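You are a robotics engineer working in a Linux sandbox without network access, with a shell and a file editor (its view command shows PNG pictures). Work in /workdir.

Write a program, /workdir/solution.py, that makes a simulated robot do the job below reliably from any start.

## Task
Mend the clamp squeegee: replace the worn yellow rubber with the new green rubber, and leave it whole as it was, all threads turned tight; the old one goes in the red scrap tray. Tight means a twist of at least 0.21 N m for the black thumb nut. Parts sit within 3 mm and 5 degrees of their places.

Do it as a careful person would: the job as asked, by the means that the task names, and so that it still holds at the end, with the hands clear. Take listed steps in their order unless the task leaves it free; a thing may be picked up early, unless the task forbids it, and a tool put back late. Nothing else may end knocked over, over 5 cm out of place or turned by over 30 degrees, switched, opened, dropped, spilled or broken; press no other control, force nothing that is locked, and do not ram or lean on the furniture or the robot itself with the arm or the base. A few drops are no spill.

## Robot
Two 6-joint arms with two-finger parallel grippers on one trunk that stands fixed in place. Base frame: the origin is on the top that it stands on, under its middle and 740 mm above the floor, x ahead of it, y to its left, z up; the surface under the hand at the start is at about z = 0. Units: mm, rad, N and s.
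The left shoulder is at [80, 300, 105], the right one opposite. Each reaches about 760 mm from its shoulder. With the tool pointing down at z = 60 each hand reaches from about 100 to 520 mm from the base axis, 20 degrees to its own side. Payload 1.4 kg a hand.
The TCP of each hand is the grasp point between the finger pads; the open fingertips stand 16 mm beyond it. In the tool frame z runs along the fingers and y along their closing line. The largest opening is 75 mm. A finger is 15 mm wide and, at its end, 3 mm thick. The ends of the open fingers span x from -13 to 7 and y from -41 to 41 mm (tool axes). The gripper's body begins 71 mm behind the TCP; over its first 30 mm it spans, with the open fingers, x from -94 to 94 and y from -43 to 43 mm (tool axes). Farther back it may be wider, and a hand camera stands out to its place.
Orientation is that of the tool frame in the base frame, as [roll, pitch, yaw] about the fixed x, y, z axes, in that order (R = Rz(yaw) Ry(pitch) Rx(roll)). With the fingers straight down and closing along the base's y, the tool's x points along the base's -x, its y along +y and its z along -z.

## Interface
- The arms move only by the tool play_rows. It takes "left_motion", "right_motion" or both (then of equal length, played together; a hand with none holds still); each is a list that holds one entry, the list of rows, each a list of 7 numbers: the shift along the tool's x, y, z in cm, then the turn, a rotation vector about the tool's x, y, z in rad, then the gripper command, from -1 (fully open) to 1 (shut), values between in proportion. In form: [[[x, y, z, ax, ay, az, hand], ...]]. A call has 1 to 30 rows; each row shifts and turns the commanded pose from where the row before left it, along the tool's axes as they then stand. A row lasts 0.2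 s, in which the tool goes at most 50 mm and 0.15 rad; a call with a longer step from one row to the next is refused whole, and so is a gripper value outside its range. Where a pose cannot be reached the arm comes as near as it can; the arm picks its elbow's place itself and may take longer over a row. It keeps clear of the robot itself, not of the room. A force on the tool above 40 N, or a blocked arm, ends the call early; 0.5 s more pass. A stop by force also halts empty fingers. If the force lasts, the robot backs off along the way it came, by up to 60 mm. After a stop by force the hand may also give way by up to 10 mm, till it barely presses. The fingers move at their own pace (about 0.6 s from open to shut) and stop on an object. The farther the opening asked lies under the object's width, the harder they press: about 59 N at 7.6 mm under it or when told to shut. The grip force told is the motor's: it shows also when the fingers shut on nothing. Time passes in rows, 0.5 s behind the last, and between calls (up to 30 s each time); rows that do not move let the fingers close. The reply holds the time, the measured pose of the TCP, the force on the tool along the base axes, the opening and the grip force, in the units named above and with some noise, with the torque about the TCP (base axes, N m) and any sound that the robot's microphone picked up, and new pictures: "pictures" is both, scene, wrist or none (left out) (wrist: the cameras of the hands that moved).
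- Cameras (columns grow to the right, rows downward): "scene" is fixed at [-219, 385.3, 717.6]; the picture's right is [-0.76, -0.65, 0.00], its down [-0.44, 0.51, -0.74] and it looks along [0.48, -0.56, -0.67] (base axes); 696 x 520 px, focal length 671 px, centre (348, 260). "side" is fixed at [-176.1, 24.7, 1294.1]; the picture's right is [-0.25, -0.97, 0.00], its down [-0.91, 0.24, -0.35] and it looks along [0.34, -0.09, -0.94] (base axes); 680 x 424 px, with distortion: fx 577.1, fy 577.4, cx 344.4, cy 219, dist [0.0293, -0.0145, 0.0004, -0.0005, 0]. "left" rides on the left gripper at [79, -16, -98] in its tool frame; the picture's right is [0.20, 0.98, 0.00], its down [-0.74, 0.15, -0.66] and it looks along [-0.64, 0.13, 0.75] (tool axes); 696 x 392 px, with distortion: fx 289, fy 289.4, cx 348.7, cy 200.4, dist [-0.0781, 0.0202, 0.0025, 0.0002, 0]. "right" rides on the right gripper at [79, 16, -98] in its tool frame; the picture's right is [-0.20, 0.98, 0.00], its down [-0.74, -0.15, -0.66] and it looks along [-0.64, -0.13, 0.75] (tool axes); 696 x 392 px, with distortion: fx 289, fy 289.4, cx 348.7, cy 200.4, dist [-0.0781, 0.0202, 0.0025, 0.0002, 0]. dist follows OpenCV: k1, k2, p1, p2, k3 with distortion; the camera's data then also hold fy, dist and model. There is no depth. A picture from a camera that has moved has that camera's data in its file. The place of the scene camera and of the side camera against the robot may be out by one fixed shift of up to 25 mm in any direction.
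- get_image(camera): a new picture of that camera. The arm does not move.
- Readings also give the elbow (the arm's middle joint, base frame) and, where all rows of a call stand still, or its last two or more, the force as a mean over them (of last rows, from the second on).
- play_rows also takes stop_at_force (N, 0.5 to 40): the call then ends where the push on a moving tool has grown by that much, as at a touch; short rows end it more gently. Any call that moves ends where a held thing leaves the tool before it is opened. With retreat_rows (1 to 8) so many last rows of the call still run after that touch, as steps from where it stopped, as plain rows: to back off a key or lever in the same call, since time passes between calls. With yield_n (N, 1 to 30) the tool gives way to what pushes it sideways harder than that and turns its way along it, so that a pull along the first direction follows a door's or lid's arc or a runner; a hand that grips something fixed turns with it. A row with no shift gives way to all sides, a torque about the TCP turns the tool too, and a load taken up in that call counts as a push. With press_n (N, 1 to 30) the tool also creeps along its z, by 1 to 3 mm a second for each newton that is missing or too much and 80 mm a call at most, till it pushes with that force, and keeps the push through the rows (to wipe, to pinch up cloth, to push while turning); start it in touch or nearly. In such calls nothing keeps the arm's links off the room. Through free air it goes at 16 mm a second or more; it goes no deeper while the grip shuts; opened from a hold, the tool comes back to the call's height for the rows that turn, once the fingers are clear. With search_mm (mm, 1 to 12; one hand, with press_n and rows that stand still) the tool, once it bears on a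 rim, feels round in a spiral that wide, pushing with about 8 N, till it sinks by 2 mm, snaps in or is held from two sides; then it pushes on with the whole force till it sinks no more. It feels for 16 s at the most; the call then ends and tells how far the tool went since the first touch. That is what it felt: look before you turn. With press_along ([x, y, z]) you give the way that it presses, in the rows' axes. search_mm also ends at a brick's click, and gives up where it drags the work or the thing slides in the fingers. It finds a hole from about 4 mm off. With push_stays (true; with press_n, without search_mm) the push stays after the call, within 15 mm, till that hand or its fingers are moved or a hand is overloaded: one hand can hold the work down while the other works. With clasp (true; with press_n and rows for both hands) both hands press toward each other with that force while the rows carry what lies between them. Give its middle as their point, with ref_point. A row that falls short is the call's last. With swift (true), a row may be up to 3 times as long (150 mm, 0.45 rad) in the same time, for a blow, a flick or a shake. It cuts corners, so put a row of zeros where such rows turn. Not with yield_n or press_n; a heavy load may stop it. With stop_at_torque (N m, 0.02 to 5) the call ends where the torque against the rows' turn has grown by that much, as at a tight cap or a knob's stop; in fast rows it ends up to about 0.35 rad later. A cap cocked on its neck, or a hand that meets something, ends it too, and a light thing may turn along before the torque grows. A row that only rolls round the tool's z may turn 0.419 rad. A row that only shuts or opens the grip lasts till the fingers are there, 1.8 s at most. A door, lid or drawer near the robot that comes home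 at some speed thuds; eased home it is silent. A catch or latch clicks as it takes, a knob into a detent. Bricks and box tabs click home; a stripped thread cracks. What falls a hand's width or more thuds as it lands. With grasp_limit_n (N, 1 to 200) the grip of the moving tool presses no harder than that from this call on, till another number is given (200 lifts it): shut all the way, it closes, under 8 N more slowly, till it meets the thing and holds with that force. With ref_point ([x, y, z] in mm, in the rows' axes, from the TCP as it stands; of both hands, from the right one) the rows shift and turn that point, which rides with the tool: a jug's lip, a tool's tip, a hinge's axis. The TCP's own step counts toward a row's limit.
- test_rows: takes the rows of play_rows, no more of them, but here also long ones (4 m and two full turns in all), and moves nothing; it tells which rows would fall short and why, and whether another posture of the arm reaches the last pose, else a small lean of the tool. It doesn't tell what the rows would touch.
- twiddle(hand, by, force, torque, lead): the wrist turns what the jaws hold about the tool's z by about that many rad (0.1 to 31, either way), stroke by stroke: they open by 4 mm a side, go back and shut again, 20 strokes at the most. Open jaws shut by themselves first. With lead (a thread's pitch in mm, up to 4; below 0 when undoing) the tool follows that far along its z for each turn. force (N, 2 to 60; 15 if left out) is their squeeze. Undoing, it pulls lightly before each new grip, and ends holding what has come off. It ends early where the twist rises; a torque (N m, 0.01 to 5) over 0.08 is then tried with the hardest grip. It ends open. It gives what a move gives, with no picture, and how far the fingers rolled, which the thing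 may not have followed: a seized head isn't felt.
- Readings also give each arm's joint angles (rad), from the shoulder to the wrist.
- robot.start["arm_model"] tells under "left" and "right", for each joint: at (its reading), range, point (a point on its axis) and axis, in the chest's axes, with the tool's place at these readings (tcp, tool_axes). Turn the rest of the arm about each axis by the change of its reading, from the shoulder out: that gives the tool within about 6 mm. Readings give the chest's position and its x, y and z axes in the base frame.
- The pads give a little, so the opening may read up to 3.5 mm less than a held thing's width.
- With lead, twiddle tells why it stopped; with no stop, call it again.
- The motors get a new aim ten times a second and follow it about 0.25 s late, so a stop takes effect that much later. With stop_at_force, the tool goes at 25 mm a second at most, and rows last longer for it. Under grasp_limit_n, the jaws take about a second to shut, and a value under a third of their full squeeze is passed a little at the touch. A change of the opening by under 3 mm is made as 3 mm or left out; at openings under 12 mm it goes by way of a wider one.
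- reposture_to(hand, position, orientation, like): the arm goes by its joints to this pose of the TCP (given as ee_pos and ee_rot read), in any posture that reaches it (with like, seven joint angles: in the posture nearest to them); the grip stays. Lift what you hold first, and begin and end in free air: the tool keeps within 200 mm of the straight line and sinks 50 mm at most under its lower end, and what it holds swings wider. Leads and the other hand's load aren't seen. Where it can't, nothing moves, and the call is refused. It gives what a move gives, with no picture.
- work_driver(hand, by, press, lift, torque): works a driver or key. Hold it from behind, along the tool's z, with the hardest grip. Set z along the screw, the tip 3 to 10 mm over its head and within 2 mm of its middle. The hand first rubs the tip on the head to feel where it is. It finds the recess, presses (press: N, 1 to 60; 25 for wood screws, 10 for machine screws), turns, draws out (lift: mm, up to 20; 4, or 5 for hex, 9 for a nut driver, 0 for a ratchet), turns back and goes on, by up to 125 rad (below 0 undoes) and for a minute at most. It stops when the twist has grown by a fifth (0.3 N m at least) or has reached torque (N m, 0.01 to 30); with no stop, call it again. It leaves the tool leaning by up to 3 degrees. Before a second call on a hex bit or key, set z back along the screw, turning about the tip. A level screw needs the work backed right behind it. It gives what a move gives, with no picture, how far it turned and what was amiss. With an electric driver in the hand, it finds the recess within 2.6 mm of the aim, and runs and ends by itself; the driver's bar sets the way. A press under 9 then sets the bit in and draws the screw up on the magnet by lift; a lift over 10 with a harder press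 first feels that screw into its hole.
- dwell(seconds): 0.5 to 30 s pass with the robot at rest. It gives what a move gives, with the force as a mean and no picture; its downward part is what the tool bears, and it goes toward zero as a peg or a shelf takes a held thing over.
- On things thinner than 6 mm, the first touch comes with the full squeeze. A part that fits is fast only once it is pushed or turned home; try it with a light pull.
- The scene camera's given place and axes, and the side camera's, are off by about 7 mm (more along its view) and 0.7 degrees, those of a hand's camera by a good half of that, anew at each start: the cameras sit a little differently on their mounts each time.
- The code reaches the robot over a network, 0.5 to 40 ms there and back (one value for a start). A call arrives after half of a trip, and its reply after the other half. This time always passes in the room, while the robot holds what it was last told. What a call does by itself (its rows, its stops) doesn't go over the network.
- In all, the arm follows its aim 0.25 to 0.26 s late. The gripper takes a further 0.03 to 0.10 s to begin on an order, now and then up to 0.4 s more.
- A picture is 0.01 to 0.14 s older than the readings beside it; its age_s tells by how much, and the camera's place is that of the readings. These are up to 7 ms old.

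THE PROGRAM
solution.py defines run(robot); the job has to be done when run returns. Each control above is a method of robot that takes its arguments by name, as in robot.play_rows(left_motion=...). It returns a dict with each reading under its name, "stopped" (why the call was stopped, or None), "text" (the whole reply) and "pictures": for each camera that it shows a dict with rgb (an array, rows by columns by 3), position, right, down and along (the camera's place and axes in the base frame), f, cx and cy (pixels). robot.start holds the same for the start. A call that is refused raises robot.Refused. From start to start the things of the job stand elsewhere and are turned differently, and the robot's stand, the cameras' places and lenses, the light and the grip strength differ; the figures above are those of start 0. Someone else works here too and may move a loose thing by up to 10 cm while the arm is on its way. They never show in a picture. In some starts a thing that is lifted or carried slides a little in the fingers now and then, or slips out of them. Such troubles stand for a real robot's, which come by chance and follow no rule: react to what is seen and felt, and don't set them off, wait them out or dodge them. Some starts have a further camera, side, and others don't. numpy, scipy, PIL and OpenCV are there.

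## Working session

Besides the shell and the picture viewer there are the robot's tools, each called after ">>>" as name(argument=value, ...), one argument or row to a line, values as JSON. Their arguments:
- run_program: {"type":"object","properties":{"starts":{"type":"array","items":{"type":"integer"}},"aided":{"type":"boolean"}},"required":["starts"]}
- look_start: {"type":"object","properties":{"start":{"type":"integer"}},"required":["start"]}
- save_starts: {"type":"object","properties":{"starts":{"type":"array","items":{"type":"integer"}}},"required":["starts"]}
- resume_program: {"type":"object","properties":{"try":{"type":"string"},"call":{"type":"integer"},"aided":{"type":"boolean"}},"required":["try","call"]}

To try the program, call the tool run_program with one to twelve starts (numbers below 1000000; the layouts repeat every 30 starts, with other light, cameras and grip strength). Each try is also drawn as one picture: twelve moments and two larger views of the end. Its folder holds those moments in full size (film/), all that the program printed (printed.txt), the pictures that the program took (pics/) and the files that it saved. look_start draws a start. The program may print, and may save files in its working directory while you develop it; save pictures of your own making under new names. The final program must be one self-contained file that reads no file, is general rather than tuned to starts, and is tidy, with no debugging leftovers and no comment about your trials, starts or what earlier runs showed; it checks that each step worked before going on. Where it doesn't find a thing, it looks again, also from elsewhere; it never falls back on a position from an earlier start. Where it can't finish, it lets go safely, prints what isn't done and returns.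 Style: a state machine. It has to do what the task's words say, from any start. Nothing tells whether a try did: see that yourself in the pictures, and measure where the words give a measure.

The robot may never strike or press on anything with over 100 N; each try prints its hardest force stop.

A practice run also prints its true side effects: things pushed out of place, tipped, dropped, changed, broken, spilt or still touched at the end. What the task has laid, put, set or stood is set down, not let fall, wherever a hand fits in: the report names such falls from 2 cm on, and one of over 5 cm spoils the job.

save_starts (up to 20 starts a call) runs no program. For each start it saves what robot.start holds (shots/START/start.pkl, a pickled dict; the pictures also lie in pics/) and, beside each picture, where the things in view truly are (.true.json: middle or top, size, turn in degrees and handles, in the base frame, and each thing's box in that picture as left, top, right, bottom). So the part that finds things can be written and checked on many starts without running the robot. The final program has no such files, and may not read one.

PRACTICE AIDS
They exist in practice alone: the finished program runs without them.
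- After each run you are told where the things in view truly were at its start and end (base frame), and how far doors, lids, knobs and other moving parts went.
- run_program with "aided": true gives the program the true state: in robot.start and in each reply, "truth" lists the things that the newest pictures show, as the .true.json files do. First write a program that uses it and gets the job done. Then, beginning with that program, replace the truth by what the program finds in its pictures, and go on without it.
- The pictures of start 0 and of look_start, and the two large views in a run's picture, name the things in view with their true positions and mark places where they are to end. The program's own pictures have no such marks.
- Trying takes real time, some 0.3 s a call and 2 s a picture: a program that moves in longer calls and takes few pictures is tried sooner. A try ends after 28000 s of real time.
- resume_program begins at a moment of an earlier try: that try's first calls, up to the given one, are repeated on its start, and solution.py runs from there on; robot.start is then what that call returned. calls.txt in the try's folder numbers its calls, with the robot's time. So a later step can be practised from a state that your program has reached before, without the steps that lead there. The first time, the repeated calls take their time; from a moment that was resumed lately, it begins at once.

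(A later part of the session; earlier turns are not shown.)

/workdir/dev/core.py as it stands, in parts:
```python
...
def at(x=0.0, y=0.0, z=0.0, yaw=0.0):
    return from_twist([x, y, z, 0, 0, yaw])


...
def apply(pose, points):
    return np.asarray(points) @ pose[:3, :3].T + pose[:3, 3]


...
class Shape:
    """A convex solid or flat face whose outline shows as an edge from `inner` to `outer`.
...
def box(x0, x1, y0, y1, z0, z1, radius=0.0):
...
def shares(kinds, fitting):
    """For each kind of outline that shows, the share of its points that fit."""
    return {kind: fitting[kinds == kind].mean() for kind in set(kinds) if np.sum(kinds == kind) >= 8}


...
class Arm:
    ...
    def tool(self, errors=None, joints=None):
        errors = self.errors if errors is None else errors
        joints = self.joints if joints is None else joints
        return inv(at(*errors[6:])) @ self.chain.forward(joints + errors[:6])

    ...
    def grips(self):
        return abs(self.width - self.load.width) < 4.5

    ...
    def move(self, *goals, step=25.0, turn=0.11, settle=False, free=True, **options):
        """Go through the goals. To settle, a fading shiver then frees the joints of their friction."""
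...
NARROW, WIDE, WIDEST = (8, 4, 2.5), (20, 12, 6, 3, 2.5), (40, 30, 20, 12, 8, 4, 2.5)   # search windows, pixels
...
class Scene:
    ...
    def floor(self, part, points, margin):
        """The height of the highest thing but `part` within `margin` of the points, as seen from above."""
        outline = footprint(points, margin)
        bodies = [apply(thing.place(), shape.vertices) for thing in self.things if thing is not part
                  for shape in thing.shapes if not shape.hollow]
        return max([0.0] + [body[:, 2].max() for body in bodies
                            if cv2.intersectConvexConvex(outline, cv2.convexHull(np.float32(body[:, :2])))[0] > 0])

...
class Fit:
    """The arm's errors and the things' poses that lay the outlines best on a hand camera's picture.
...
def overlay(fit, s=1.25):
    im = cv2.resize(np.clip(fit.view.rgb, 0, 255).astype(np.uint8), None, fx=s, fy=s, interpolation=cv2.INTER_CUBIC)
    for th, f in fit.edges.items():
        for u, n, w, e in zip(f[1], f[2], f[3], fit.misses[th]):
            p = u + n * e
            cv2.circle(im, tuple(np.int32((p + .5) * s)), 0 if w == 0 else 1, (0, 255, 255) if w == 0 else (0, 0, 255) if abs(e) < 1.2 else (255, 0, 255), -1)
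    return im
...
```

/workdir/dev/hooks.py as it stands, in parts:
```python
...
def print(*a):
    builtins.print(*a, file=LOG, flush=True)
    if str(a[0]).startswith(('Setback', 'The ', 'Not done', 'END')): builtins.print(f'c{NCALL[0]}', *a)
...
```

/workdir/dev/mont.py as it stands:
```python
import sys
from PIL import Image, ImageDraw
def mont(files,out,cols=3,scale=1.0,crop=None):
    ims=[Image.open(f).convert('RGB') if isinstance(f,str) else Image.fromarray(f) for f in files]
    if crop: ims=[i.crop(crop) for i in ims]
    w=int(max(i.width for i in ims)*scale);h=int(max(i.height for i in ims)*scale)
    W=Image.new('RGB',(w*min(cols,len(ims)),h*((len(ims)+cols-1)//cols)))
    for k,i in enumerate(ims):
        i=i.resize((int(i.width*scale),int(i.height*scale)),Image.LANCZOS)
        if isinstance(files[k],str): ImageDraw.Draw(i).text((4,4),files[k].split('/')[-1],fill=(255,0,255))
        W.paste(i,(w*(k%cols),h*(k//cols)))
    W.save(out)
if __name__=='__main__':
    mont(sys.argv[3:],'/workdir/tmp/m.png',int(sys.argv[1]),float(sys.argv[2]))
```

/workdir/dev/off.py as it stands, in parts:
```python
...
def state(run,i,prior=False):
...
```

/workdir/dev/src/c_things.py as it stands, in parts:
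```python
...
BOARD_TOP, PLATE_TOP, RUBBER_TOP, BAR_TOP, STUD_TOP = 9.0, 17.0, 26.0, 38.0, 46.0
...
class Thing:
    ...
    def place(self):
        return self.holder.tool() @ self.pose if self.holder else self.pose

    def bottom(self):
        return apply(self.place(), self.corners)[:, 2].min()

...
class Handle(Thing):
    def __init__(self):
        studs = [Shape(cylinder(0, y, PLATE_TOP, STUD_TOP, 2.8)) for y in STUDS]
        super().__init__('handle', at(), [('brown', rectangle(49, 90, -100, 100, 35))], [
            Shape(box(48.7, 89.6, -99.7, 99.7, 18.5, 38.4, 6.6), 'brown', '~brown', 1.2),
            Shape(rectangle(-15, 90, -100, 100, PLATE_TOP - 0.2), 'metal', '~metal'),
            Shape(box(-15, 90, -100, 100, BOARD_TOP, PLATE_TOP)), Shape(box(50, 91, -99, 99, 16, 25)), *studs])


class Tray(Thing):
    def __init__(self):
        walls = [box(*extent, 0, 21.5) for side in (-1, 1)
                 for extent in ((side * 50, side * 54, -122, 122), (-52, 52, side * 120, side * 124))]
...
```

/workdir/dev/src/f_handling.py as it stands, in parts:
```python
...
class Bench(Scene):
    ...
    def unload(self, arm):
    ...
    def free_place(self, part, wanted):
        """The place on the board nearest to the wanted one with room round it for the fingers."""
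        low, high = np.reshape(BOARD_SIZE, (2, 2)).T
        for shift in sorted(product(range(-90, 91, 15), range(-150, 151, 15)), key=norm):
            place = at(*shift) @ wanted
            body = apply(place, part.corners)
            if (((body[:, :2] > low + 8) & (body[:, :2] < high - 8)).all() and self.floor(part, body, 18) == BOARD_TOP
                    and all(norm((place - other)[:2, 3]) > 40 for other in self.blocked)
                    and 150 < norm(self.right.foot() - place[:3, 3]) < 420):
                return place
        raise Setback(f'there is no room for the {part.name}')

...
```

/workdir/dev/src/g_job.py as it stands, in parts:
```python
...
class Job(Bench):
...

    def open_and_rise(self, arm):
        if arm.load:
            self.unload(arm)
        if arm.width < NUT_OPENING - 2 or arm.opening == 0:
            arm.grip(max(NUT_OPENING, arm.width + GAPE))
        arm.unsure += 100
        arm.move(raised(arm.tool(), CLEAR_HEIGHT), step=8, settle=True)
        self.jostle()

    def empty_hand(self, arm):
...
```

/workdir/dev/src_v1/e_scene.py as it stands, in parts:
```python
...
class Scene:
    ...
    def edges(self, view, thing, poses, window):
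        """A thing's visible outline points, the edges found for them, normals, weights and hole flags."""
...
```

```bash
cd /workdir/dev && grep -v '^     T' ../runs/014_start4/log.txt | cut -c1-200 | (head -30; echo ...; tail -45); cat > t_l.py <<'E'
from off import *
k=0;fs=[]
for r,idx in (('013_start2',(54,)),('013_start7',(0,31)),('013_start4',(0,))):
  for i in idx:
    J,A,v=state(r,i); f=Fit(J,A,v,NARROW); e=f.edges[J.handle]; h=J.handle
    print(r,i,shares(np.where(abs(e.points[:, 1]) > 96, 'end', e.kinds), f.fitting[h]), len(e.points))
    cv2.imwrite(f'/workdir/tmp/o{k}.png',overlay(f)[...,::-1]); fs.append(f'/workdir/tmp/o{k}.png'); k+=1
E
python3 t_l.py; python3 mont.py 2 1 ../tmp/o[0-3].png
```

```text
===== SURVEY call 0
3 c1 l survey/find_board (-76.2 209.5 123.7 | -0.0 0.2 -62.9) d (-0.1 -1.3 -1.3 | -0.0 0.2 0.1) F [-0.4  1.3 -0.6] Mz 0.01 w 75.0 0.0  
7 c2 l survey/find_board (-58.9 241.4 124.4 | 0.3 -0.0 -11.3) d (0.8 1.6 -0.6 | 0.3 -0.0 0.1) F [ 0.  -0.1  0.9] Mz 0.0 w 75.0 0.0  
  #0 (-63.4 248.8 123.4 | 2.9 0.9 -9.8) B:1.00 H:0.62 old:0.92 new:0.53 bar:0.94 n1:0.87 s3 
11 c3 l withdraw/travel (43.6 473.0 117.1 | 1.1 2.8 1.7) d (-0.5 -0.0 -0.3 | -0.3 -0.1 0.1) F [-1.   0.  -0.1] Mz -0.01 w 75.0 0.1  
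13 c4 r survey/find_board (-45.3 -0.2 123.2 | 0.0 0.2 28.5) d (-0.3 -0.0 -1.8 | 0.0 0.2 -0.1) F [0.7 0.7 0.5] Mz -0.01 w 75.0 0.1  
  #1 (-36.8 6.9 122.0 | -1.7 -0.2 29.3) B:0.68 H:0.74 T:0.41 old:0.85 new:1.00 bar:0.93 n0:1.00 n1:1.00 s5 
===== UNDO_RIGHT_NUT call 4
15 c5 r reach_nut/travel (-1.7 -63.9 81.0 | 0.0 -0.1 17.1) d (0.7 -2.4 1.0 | 0.0 -0.1 0.0) F [0.4 0.1 0.2] Mz 0.01 w 43.9 0.1  
  #2 (-6.0 -65.4 81.7 | 0.2 -0.3 17.2) B:0.98 H:0.93 T:0.76 old:0.91 bar:0.82 n0:0.99 n1:1.00 s6 
20 c6 r reach_nut/align (-4.4 -60.7 57.5 | 0.0 0.1 13.9) d (-1.6 1.4 0.9 | 0.0 0.1 0.1) F [-0.3  0.  -0.1] Mz -0.03 w 43.9 0.1  
  #3 (-4.0 -60.7 57.2 | 0.1 0.1 13.8) B:1.00 H:0.91 T:0.72 old:0.92 bar:0.80 n0:0.85 n1:1.00 s2 
23 c7 r reach_nut/align (-1.3 -60.8 55.8 | -0.0 -0.0 14.1) d (1.5 0.2 -0.8 | -0.0 -0.0 0.2) F [0.8 0.5 0.2] Mz 0.03 w 43.9 0.1  
  #4 (-1.3 -61.1 55.9 | 0.0 -0.0 14.1) B:0.98 H:0.87 T:0.72 old:0.93 bar:0.85 n0:0.82 n1:1.00 s1 
26 c8 r reach_nut/align (-2.9 -60.7 57.2 | -0.0 0.1 13.9) d (-0.1 0.6 0.7 | -0.0 0.1 -0.1) F [ 0.3 -0.7 -0.2] Mz -0.02 w 43.9 0.1  
  #5 (-2.8 -60.4 57.2 | -0.1 0.0 13.9) B:1.00 H:0.82 T:0.79 old:0.94 bar:0.84 n0:0.85 n1:1.00 s1 
28 c9 r unscrew/grip_nut (-2.9 -60.6 57.2 | -0.1 0.0 13.9) d (-0.2 0.2 0.4 | -0.0 0.0 -0.0) F [-0.8  0.2 -0.5] Mz -0.02 w 40.0 0.0  
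30 c10 r unscrew/grip_nut (0.8 -57.2 56.4 | 0.2 0.1 -81.0) d (0.2 0.6 -0.2 | 0.2 0.1 -0.4) F [ 1.4 -0.4 -0.6] Mz 0.03 w 40.0 0.0  
31 c11 r unscrew/grip_nut (1.2 -57.5 56.4 | 0.2 0.1 -81.0) d (0.6 1.0 -0.2 | 0.2 0.1 -0.4) F [1.2 0.2 0.9] Mz 0.01 w 26.5 50.6  
34 c12 r unscrew/turn_nut (1.7 -64.5 57.2 | -0.0 0.0 108.3) d (-0.5 0.3 0.1 | -0.0 0.0 -0.1) F [ 1.5 -0.3  0.3] Mz 0.0 w 26.5 50.5  
35 c13 r unscrew/grip_nut (1.7 -64.5 57.2 | -0.0 0.0 108.3) d (-0.5 0.3 0.1 | -0.0 0.0 -0.1) F [0.8 0.  0.5] Mz -0.06 w 39.5 0.0  
38 c14 r unscrew/grip_nut (1.8 -57.4 58.2 | 0.1 -0.0 -81.0) d (0.5 1.5 1.1 | 0.1 -0.0 -0.4) F [ 1.5  1.2 -0.1] Mz -0.05 w 39.5 0.1  
39 c15 r unscrew/grip_nut (1.3 -57.6 58.1 | 0.1 -0.0 -81.1) d (0.7 1.0 1.0 | 0.1 -0.0 -0.5) F [1.8 0.4 0.1] Mz 0.03 w 26.9 51.0  
42 c16 r unscrew/turn_nut (1.7 -64.2 58.6 | -0.0 0.0 108.3) d (-0.2 0.2 0.9 | -0.0 0.0 -0.1) F [0.6 0.4 1.8] Mz -0.03 w 26.9 50.7  
43 c17 r unscrew/grip_nut (1.7 -64.2 58.6 | -0.0 0.0 108.2) d (-0.3 0.2 0.9 | -0.0 0.0 -0.2) F [0.7 0.1 0.7] Mz -0.05 w 39.9 0.0  
46 c18 r unscrew/grip_nut (1.3 -57.2 59.1 | 0.2 0.3 -80.8) d (0.3 1.1 1.4 | 0.2 0.3 -0.2) F [1.2 0.1 0.9] Mz -0.02 w 39.9 0.1  
  #6 (0.3 -56.0 60.0 | -0.0 0.5 -80.6) B:0.99 H:0.90 T:0.70 old:0.70 bar:0.93 n0:0.97 s6 
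49 c19 r grip_nut/align (-0.3 -57.5 58.9 | 0.0 0.1 -81.2) d (-0.3 -0.3 1.3 | 0.0 0.1 -0.2) F [0.1 0.3 0.2] Mz 0.02 w 39.9 0.0  
  #7 (-0.0 -57.8 58.7 | -0.0 0.2 -81.3) B:0.99 H:0.77 T:0.70 old:0.70 bar:0.87 n0:1.00 s1 
51 c20 r unscrew/grip_nut (0.2 -57.7 58.7 | 0.0 0.2 -81.4) d (-0.0 0.2 0.1 | 0.0 0.0 -0.1) F [-1.   0.2 -0.2] Mz -0.02 w 26.7 50.9  
...
 0.4 -0.6 0.4) F [0.  0.4 0.9] Mz -0.04 w 39.8 0.1  
122 c54 r unscrew/grip_nut (0.9 -57.5 61.6 | 0.2 -0.0 -81.0) d (0.2 1.2 0.5 | 0.2 -0.0 -0.3) F [ 0.9  0.4 -0.2] Mz 0.03 w 39.8 0.1  
123 c55 r unscrew/grip_nut (0.3 -58.3 61.8 | 0.1 -0.0 -81.1) d (0.8 0.5 0.7 | 0.1 -0.0 -0.4) F [0.1 0.3 0.5] Mz -0.01 w 26.5 50.9  
126 c56 r unscrew/turn_nut (0.2 -63.0 62.2 | 0.3 -0.6 108.5) d (1.7 0.6 0.5 | 0.3 -0.6 0.1) F [1.6 0.2 1. ] Mz -0.01 w 26.5 51.3  
127 c57 r unscrew/comes_off (-1.1 -63.3 62.7 | 0.6 -0.6 108.6) d (1.8 2.0 -7.5 | 0.6 -0.6 0.2) F [ 0.8 -0.1 -7.1] Mz -0.05 w 26.4 51.1  
128 c58 r unscrew/comes_off (-0.2 -63.6 61.9 | 0.5 -0.6 108.6) d (1.2 1.2 -0.3 | 0.5 -0.6 0.2) F [-0.3  0.8  3.5] Mz -0.01 w 26.4 51.0  
129 c59 r unscrew/grip_nut (0.3 -63.8 60.5 | 0.3 -0.6 108.5) d (0.9 0.8 -1.7 | 0.3 -0.6 0.2) F [-0.1  0.6  1.3] Mz -0.01 w 40.4 0.1  
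132 c60 r unscrew/grip_nut (0.8 -57.7 63.3 | 0.3 -0.0 -80.9) d (0.4 1.1 1.6 | 0.3 -0.0 -0.1) F [1.  0.6 0.3] Mz -0.01 w 40.4 0.0  
133 c61 r unscrew/grip_nut (-0.4 -58.0 62.5 | 0.3 0.2 -81.0) d (0.4 -0.1 0.8 | 0.3 0.2 -0.3) F [1.4 0.1 0.8] Mz 0.01 w 26.4 51.0  
136 c62 r unscrew/turn_nut (-0.4 -63.3 63.1 | 0.1 -0.4 108.4) d (1.6 1.3 0.9 | 0.1 -0.4 -0.0) F [1.1 0.3 2. ] Mz -0.02 w 26.4 50.7  
137 c63 r unscrew/comes_off (-1.1 -63.2 64.6 | 0.5 -0.4 108.5) d (1.9 1.9 -6.5 | 0.5 -0.4 0.1) F [-0.1 -0.7 -7.2] Mz 0.0 w 26.3 51.2  
138 c64 r unscrew/comes_off (-0.3 -62.9 63.0 | 0.3 -0.2 108.7) d (1.8 1.1 -0.1 | 0.3 -0.2 0.3) F [-1.2 -0.5  0.9] Mz 0.05 w 26.3 50.9  
139 c65 r unscrew/grip_nut (0.7 -62.4 63.1 | -0.0 -0.1 108.8) d (2.1 0.0 0.0 | -0.0 -0.1 0.4) F [0.3 0.1 0.4] Mz -0.01 w 40.3 0.0  
142 c66 r unscrew/grip_nut (0.5 -57.9 62.8 | 0.5 -0.1 -81.0) d (0.4 0.7 0.6 | 0.5 -0.1 -0.3) F [1.3 0.4 0.1] Mz 0.02 w 40.3 0.0  
  #13 (0.2 -57.2 63.1 | 0.4 -0.1 -80.9) B:0.99 H:0.71 T:0.70 old:0.70 bar:0.98 n0:0.98 s2 
144 c67 r unscrew/grip_nut (-0.6 -57.4 63.0 | 0.4 -0.1 -81.0) d (0.5 -0.1 0.5 | 0.5 -0.1 -0.4) F [ 0.9  0.1 -0.1] Mz 0.01 w 26.8 50.9  
147 c68 r unscrew/turn_nut (-0.3 -62.5 63.2 | 0.2 -0.4 109.0) d (1.6 0.9 0.2 | 0.2 -0.4 0.5) F [0.5 0.3 0.3] Mz 0.01 w 26.8 50.7  
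148 c69 r unscrew/comes_off (1.9 -62.3 71.5 | -0.0 -0.4 108.9) d (1.0 -1.2 0.2 | -0.0 -0.4 0.4) F [-0.1  0.1 -0.8] Mz 0.03 w 26.8 51.5  
149 c70 r unscrew/comes_off (3.0 -62.1 76.9 | -0.1 -0.4 108.9) d (0.9 -2.3 1.6 | -0.1 -0.4 0.4) F [ 0.4  0.2 -0.1] Mz 0.0 w 26.8 51.3  
  #14 RISES [0.26 0.02] B:0.99 H:0.82 old:0.65 bar:0.98 n0:1.00 n1:0.00
Setback (take off the right nut): there is no room for the right nut
===== RECOVER call 70
Setback (empty the hands): there is no room for the right nut
===== RECOVER call 70
Setback (empty the hands): there is no room for the right nut
===== RECOVER call 70
Setback (empty the hands): there is no room for the right nut
===== RECOVER call 70
Setback (empty the hands): there is no room for the right nut
===== RECOVER call 70
Setback (empty the hands): there is no room for the right nut
===== RECOVER call 70
Setback (empty the hands): there is no room for the right nut
===== RECOVER call 70
Setback (empty the hands): there is no room for the right nut
===== RECOVER call 70
Setback (empty the hands): there is no room for the right nut
===== GIVE_UP call 70
Setback (let go and report): there is no room for the right nut
152 c71 r give_up/open_and_rise (3.2 -61.6 78.6 | -0.6 -0.4 108.9) d (1.3 -2.7 3.4 | -0.6 -0.4 0.4) F [0.6 0.2 0.2] Mz 0.02 w 42.8 0.0  
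155 c72 r give_up/open_and_rise (4.6 -61.4 81.4 | -1.0 -0.3 109.1) d (-0.3 -1.4 1.4 | -0.4 0.1 0.2) F [-0.8 -0.7  0.3] Mz 0.02 w 42.8 0.1  
159 c73 r withdraw/travel (52.5 -123.1 118.9 | -0.8 1.6 3.6) d (-0.8 -0.7 -0.6 | 0.3 0.1 -0.1) F [-1.8  0.   0.1] Mz 0.01 w 42.8 0.0  
162 c74 l give_up/open_and_rise (44.7 472.5 116.9 | 1.0 3.2 1.4) d (1.0 -0.5 -0.2 | -0.0 0.4 -0.3) F [-0.6  0.2 -0.3] Mz 0.02 w 75.0 0.1  
Not done: take off the right nut; take off the left nut; lift off the clamp bar; lay the worn rubber in the scrap tray; put the new rubber on the studs; put the clamp bar back; start the right nut; st
END FAILED {'UNDO_RIGHT_NUT': 9}
013_start2 54 {np.str_('end'): np.float64(0.25), np.str_('side'): np.float64(0.7916666666666666)} 148
013_start7 0 {np.str_('end'): np.float64(0.37037037037037035), np.str_('side'): np.float64(1.0)} 56
013_start7 31 {np.str_('end'): np.float64(0.4), np.str_('side'): np.float64(0.9807692307692307)} 72
013_start4 0 {np.str_('end'): np.float64(0.3), np.str_('side'): np.float64(0.95)} 40
```

View /workdir/tmp/m.png

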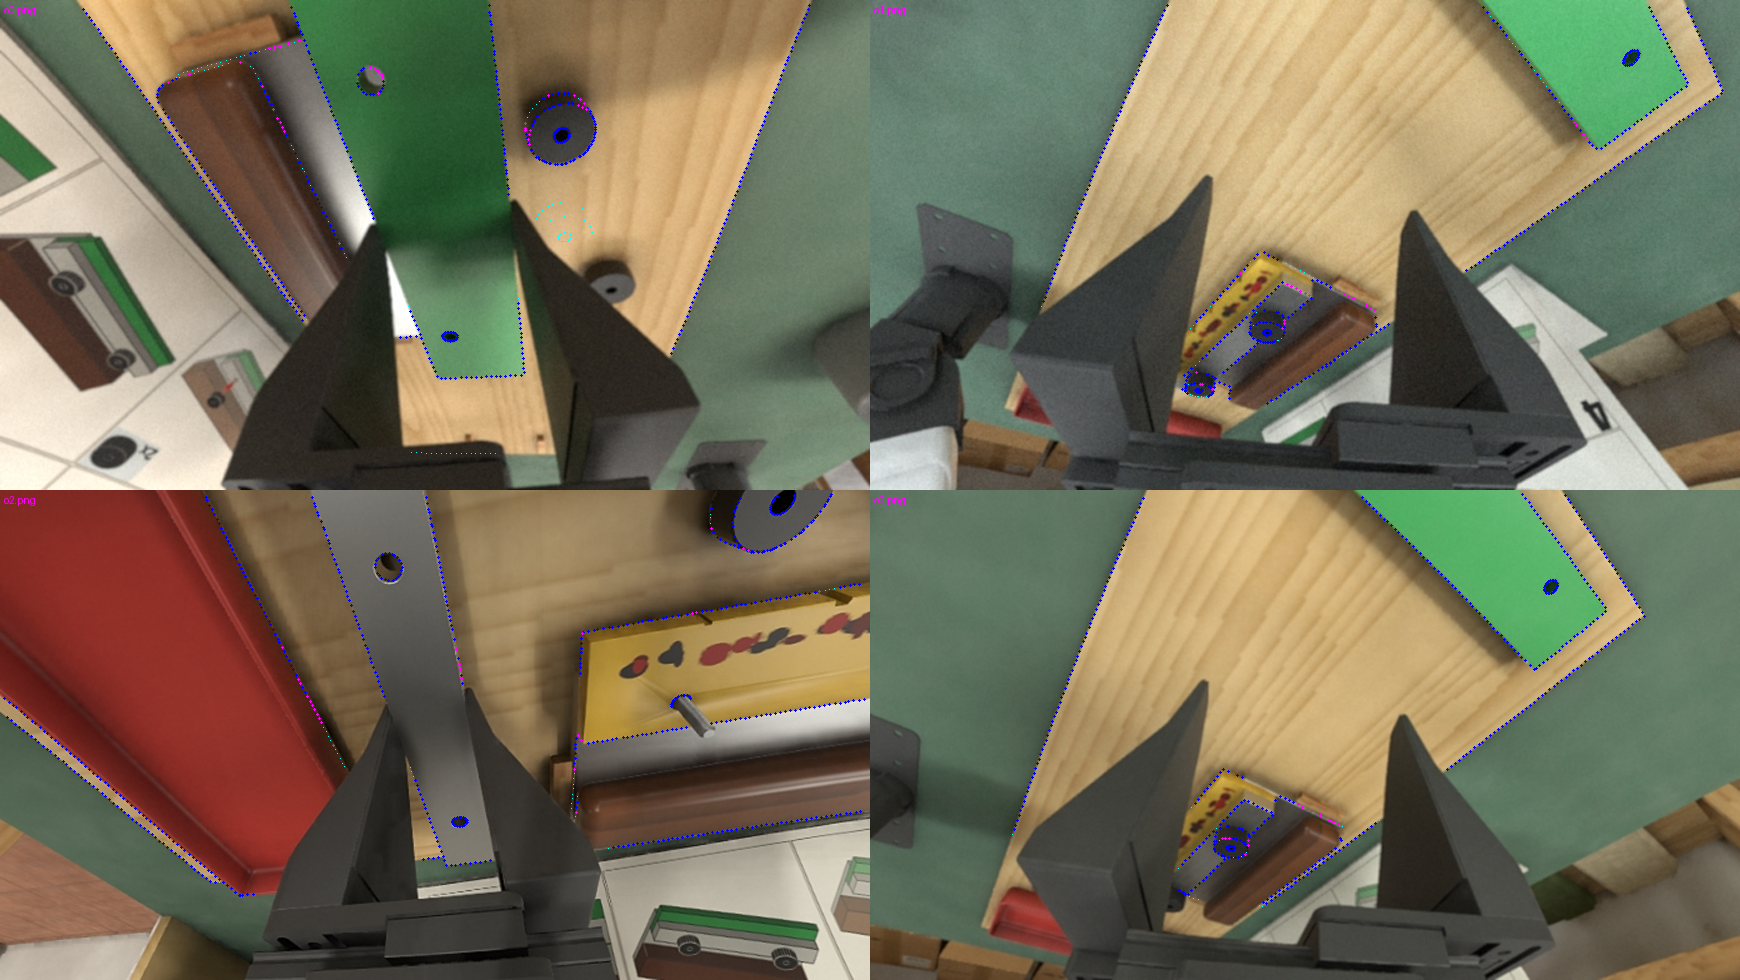

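```bash
cd /workdir/dev && python3 - <<'E'
p='src/f_handling.py'; s=open(p).read()
s=s.replace("self.floor(part, body, 18) == BOARD_TOP","self.floor(part, body, 18) < BOARD_TOP + 1")
open(p,'w').write(s)
p='src/c_things.py'; s=open(p).read()
s=s.replace('''Shape(box(50, 91, -99, 99, 16, 25)), *studs])
''','''Shape(box(50, 91, -99, 99, 16, 25)), *studs])

    def judge(self, points, kinds, fitting):
        """Its ends melt into the cleats that hold it."""
        return fitting.mean()
''')
open(p,'w').write(s)
p='src/g_job.py'; s=open(p).read()
s=s.replace('''    def open_and_rise(self, arm):
        if arm.load:
            self.unload(arm)
''','''    def open_and_rise(self, arm):
        """Let go where the hand is, after lowering its load onto whatever lies beneath."""
        part = arm.load
        if part:
            gap = part.bottom() - self.floor(part, apply(part.place(), part.corners), 1)
            if arm.grips() and gap > 0:
                arm.move(at(z=-gap) @ arm.tool(), step=4, free=False)
            self.unload(arm)
''')
open(p,'w').write(s)
E
./build.sh
```

```text
(no output)
```

>>> run_program(
  starts=[4,2],
  aided=true,
)

```text
start 4: the program ran to its end; ended at 868 s after 370 calls; force stops 0; side effects: none; picture: runs/015_start4/film.png
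truly, at the start (base frame, mm): new green rubber middle [326.0, 153.0, 22.0], turned 0.0 degrees; clamp bar middle [345.0, -173.0, 32.0], turned -90.0 degrees; black thumb nut middle [345.0, -113.0, 46.0], turned -90.0 degrees; black thumb nut middle [344.0, -233.0, 46.0], turned -90.0 degrees; worn yellow rubber middle [335.0, -173.0, 21.0], turned -90.0 degrees; red scrap tray top [324.0, -442.0, 13.0], turned 0.0 degrees; squeegee handle middle [382.0, -173.0, 28.0], turned -90.0 degrees; squeegee board middle [325.0, -172.0, 9.0], turned -90.0 degrees; red scrap tray middle [324.0, -442.0, 20.0], turned 0.0 degrees; squeegee leaflet middle [599.0, -234.0, 133.0], turned -88.0 degrees
truly, at the end (base frame, mm): new green rubber middle [335.0, -172.0, 21.0], turned -90.0 degrees; clamp bar middle [345.0, -172.0, 32.0], turned -90.0 degrees; black thumb nut middle [345.0, -112.0, 46.0], turned -52.0 degrees; black thumb nut middle [345.0, -232.0, 46.0], turned -6.0 degrees; worn yellow rubber middle [322.0, -441.0, 18.0], turned 180.0 degrees; red scrap tray top [323.0, -442.0, 13.0], turned 0.0 degrees; squeegee handle middle [382.0, -172.0, 28.0], turned -90.0 degrees; squeegee board middle [324.0, -172.0, 9.0], turned -90.0 degrees; red scrap tray middle [323.0, -442.0, 20.0], turned 0.0 degrees; squeegee leaflet middle [599.0, -234.0, 133.0], turned -88.0 degrees
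c299 The left nut is tight at 0.38 N m.
c360 The right nut is tight at 0.36 N m.
c370 The squeegee is mended.
c370 END DONE {}

start 2: the program ran to its end; ended at 845 s after 364 calls; force stops 0; side effects: none; picture: runs/015_start2/film.png
truly, at the start (base frame, mm): new green rubber middle [310.0, 148.0, 22.0], turned -5.0 degrees; clamp bar middle [301.0, -178.0, 32.0], turned -95.0 degrees; black thumb nut middle [306.0, -118.0, 46.0], turned -95.0 degrees; black thumb nut middle [295.0, -238.0, 46.0], turned -95.0 degrees; worn yellow rubber middle [291.0, -177.0, 21.0], turned -95.0 degrees; red scrap tray top [256.0, -445.0, 13.0], turned -5.0 degrees; squeegee handle middle [338.0, -181.0, 28.0], turned -95.0 degrees; squeegee leaflet middle [558.0, -199.0, 133.0], turned -92.0 degrees; squeegee board middle [281.0, -176.0, 9.0], turned -95.0 degrees; red scrap tray middle [256.0, -445.0, 20.0], turned -5.0 degrees
truly, at the end (base frame, mm): new green rubber middle [290.0, -176.0, 21.0], turned -96.0 degrees; clamp bar middle [301.0, -178.0, 32.0], turned -96.0 degrees; black thumb nut middle [307.0, -118.0, 46.0], turned -8.0 degrees; black thumb nut middle [294.0, -237.0, 46.0], turned -21.0 degrees; worn yellow rubber middle [255.0, -445.0, 18.0], turned 174.0 degrees; red scrap tray top [256.0, -445.0, 13.0], turned -5.0 degrees; squeegee handle middle [338.0, -181.0, 28.0], turned -96.0 degrees; squeegee leaflet middle [558.0, -199.0, 133.0], turned -92.0 degrees; squeegee board middle [280.0, -176.0, 9.0], turned -95.0 degrees; red scrap tray middle [256.0, -445.0, 20.0], turned -5.0 degrees
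c290 The left nut is tight at 0.35 N m.
c355 The right nut is tight at 0.43 N m.
c364 The squeegee is mended.
c364 END DONE {}
```

```bash
cd /workdir/runs; cat > ../dev/moved.py <<'E'
import sys,re,numpy as np
for run in sys.argv[1:]:
    print('--',run); last={}; c=''; st=''
    for l in open(f'/workdir/runs/{run}/log.txt'):
        if l.startswith('====='): st=l.split()[1]
        m=re.match(r'\d+ (c\d+)',l)
        if m: c=m.group(1)
        if ' try ' in l or 'Setback' in l or 'TEXT' in l or ('!' in l): print(st,c,l.strip()[:170])
E
python3 ../dev/moved.py 015_start4 015_start2; grep RISES 015_start*/log.txt | cut -c1-120
```

```text
-- 015_start4
SCRAP_OLD c149 #36 try T:0.80 (-19.6 -271.2 9.2 | -0.0 -1.4 -90.1)
SCRAP_OLD c151 #39 try old:0.65 (-0.4 -1.1 17.2 | -0.0 -0.0 0.0)
START_LEFT_NUT c223 #101 try n1:1.00 (1.2 56.0 47.7 | -4.4 -3.4 -0.2)
-- 015_start2
UNDO_RIGHT_NUT c16 #4 (0.0 -57.3 59.4 | 0.1 -0.0 -74.1) B:1.00 H:0.87 T:0.20! old:0.70 bar:0.85 n0:0.88 s10
UNDO_RIGHT_NUT c42 #6 (0.9 -58.7 60.8 | 0.4 -0.4 -74.7) B:1.00 H:0.85 T:0.25! old:0.70 bar:0.86 n0:0.91 s1
SCRAP_OLD c152 #37 try T:0.77 (-19.9 -270.1 10.6 | -0.1 0.5 -90.0)
FIT_BAR c187 #73 try H:0.73 (0.5 -0.5 0.0 | 0.0 -0.0 -0.7)
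START_RIGHT_NUT c205 #88 (-1.5 -58.0 61.4 | 0.0 -1.4 -75.5) B:0.99 H:0.81 T:0.25! old:1.00 new:0.70 bar:0.91 n0:0.96 n1:0.00 s7 load(-0.8 -61.9 42.9 | -0.4 -0.1 171.9) in(0.0 -0.3 -0.1 | -1.7
START_LEFT_NUT c224 #102 (-3.5 61.5 62.3 | 0.6 -2.1 -53.6) B:0.99 H:0.71 T:0.26! old:0.93 new:0.71 bar:0.77 n1:0.96 s6 load(-0.8 57.9 43.2 | -0.4 -0.4 174.3) in(0.2 -0.2 -0.8 | -1.6 -2.2 -13
START_LEFT_NUT c228 #103 (-3.7 63.0 82.2 | 0.4 0.0 -53.2) B:0.99 H:0.91 T:0.05! old:1.00 new:0.69 bar:0.96 n1:0.96 s3
015_start2/log.txt:  #12 RISES [-0.11 -0.41] B:0.99 H:0.79 old:0.78 bar:0.81 n0:0.99
015_start2/log.txt:  #23 RISES [ 0.91 -0.09] B:0.99 H:0.76 old:0.70 new:0.98 bar:0.96 n0:0.99 n1:0.96
015_start2/log.txt:  #32 RISES [-0.03 -0.08] B:1.00 H:0.81 old:0.70 bar:0.69 n0:0.90 n1:1.00
015_start2/log.txt:  #43 RISES [0.23 0.07] B:1.00 H:0.75 old:0.67 new:0.35 n0:0.92 n1:1.00
015_start4/log.txt:  #11 RISES [-0.18  0.08] B:1.00 H:0.92 old:0.48 bar:0.90 n0:1.00
015_start4/log.txt:  #22 RISES [ 0.24 -1.11] B:0.98 H:0.97 old:0.70 new:0.78 bar:0.95 n0:1.00 n1:1.00
015_start4/log.txt:  #31 RISES [-0.11 -0.11] B:1.00 H:0.80 old:0.70 bar:0.80 n0:0.97 n1:1.00
015_start4/log.txt:  #43 RISES [-0.75 -0.69] B:1.00 H:0.76 old:0.55 n0:0.96 n1:1.00
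015_start4/log.txt:  #99 RISES [0.63 1.17] B:0.98 H:0.90 T:0.65 new:1.00 bar:0.93 n1:0.69
```

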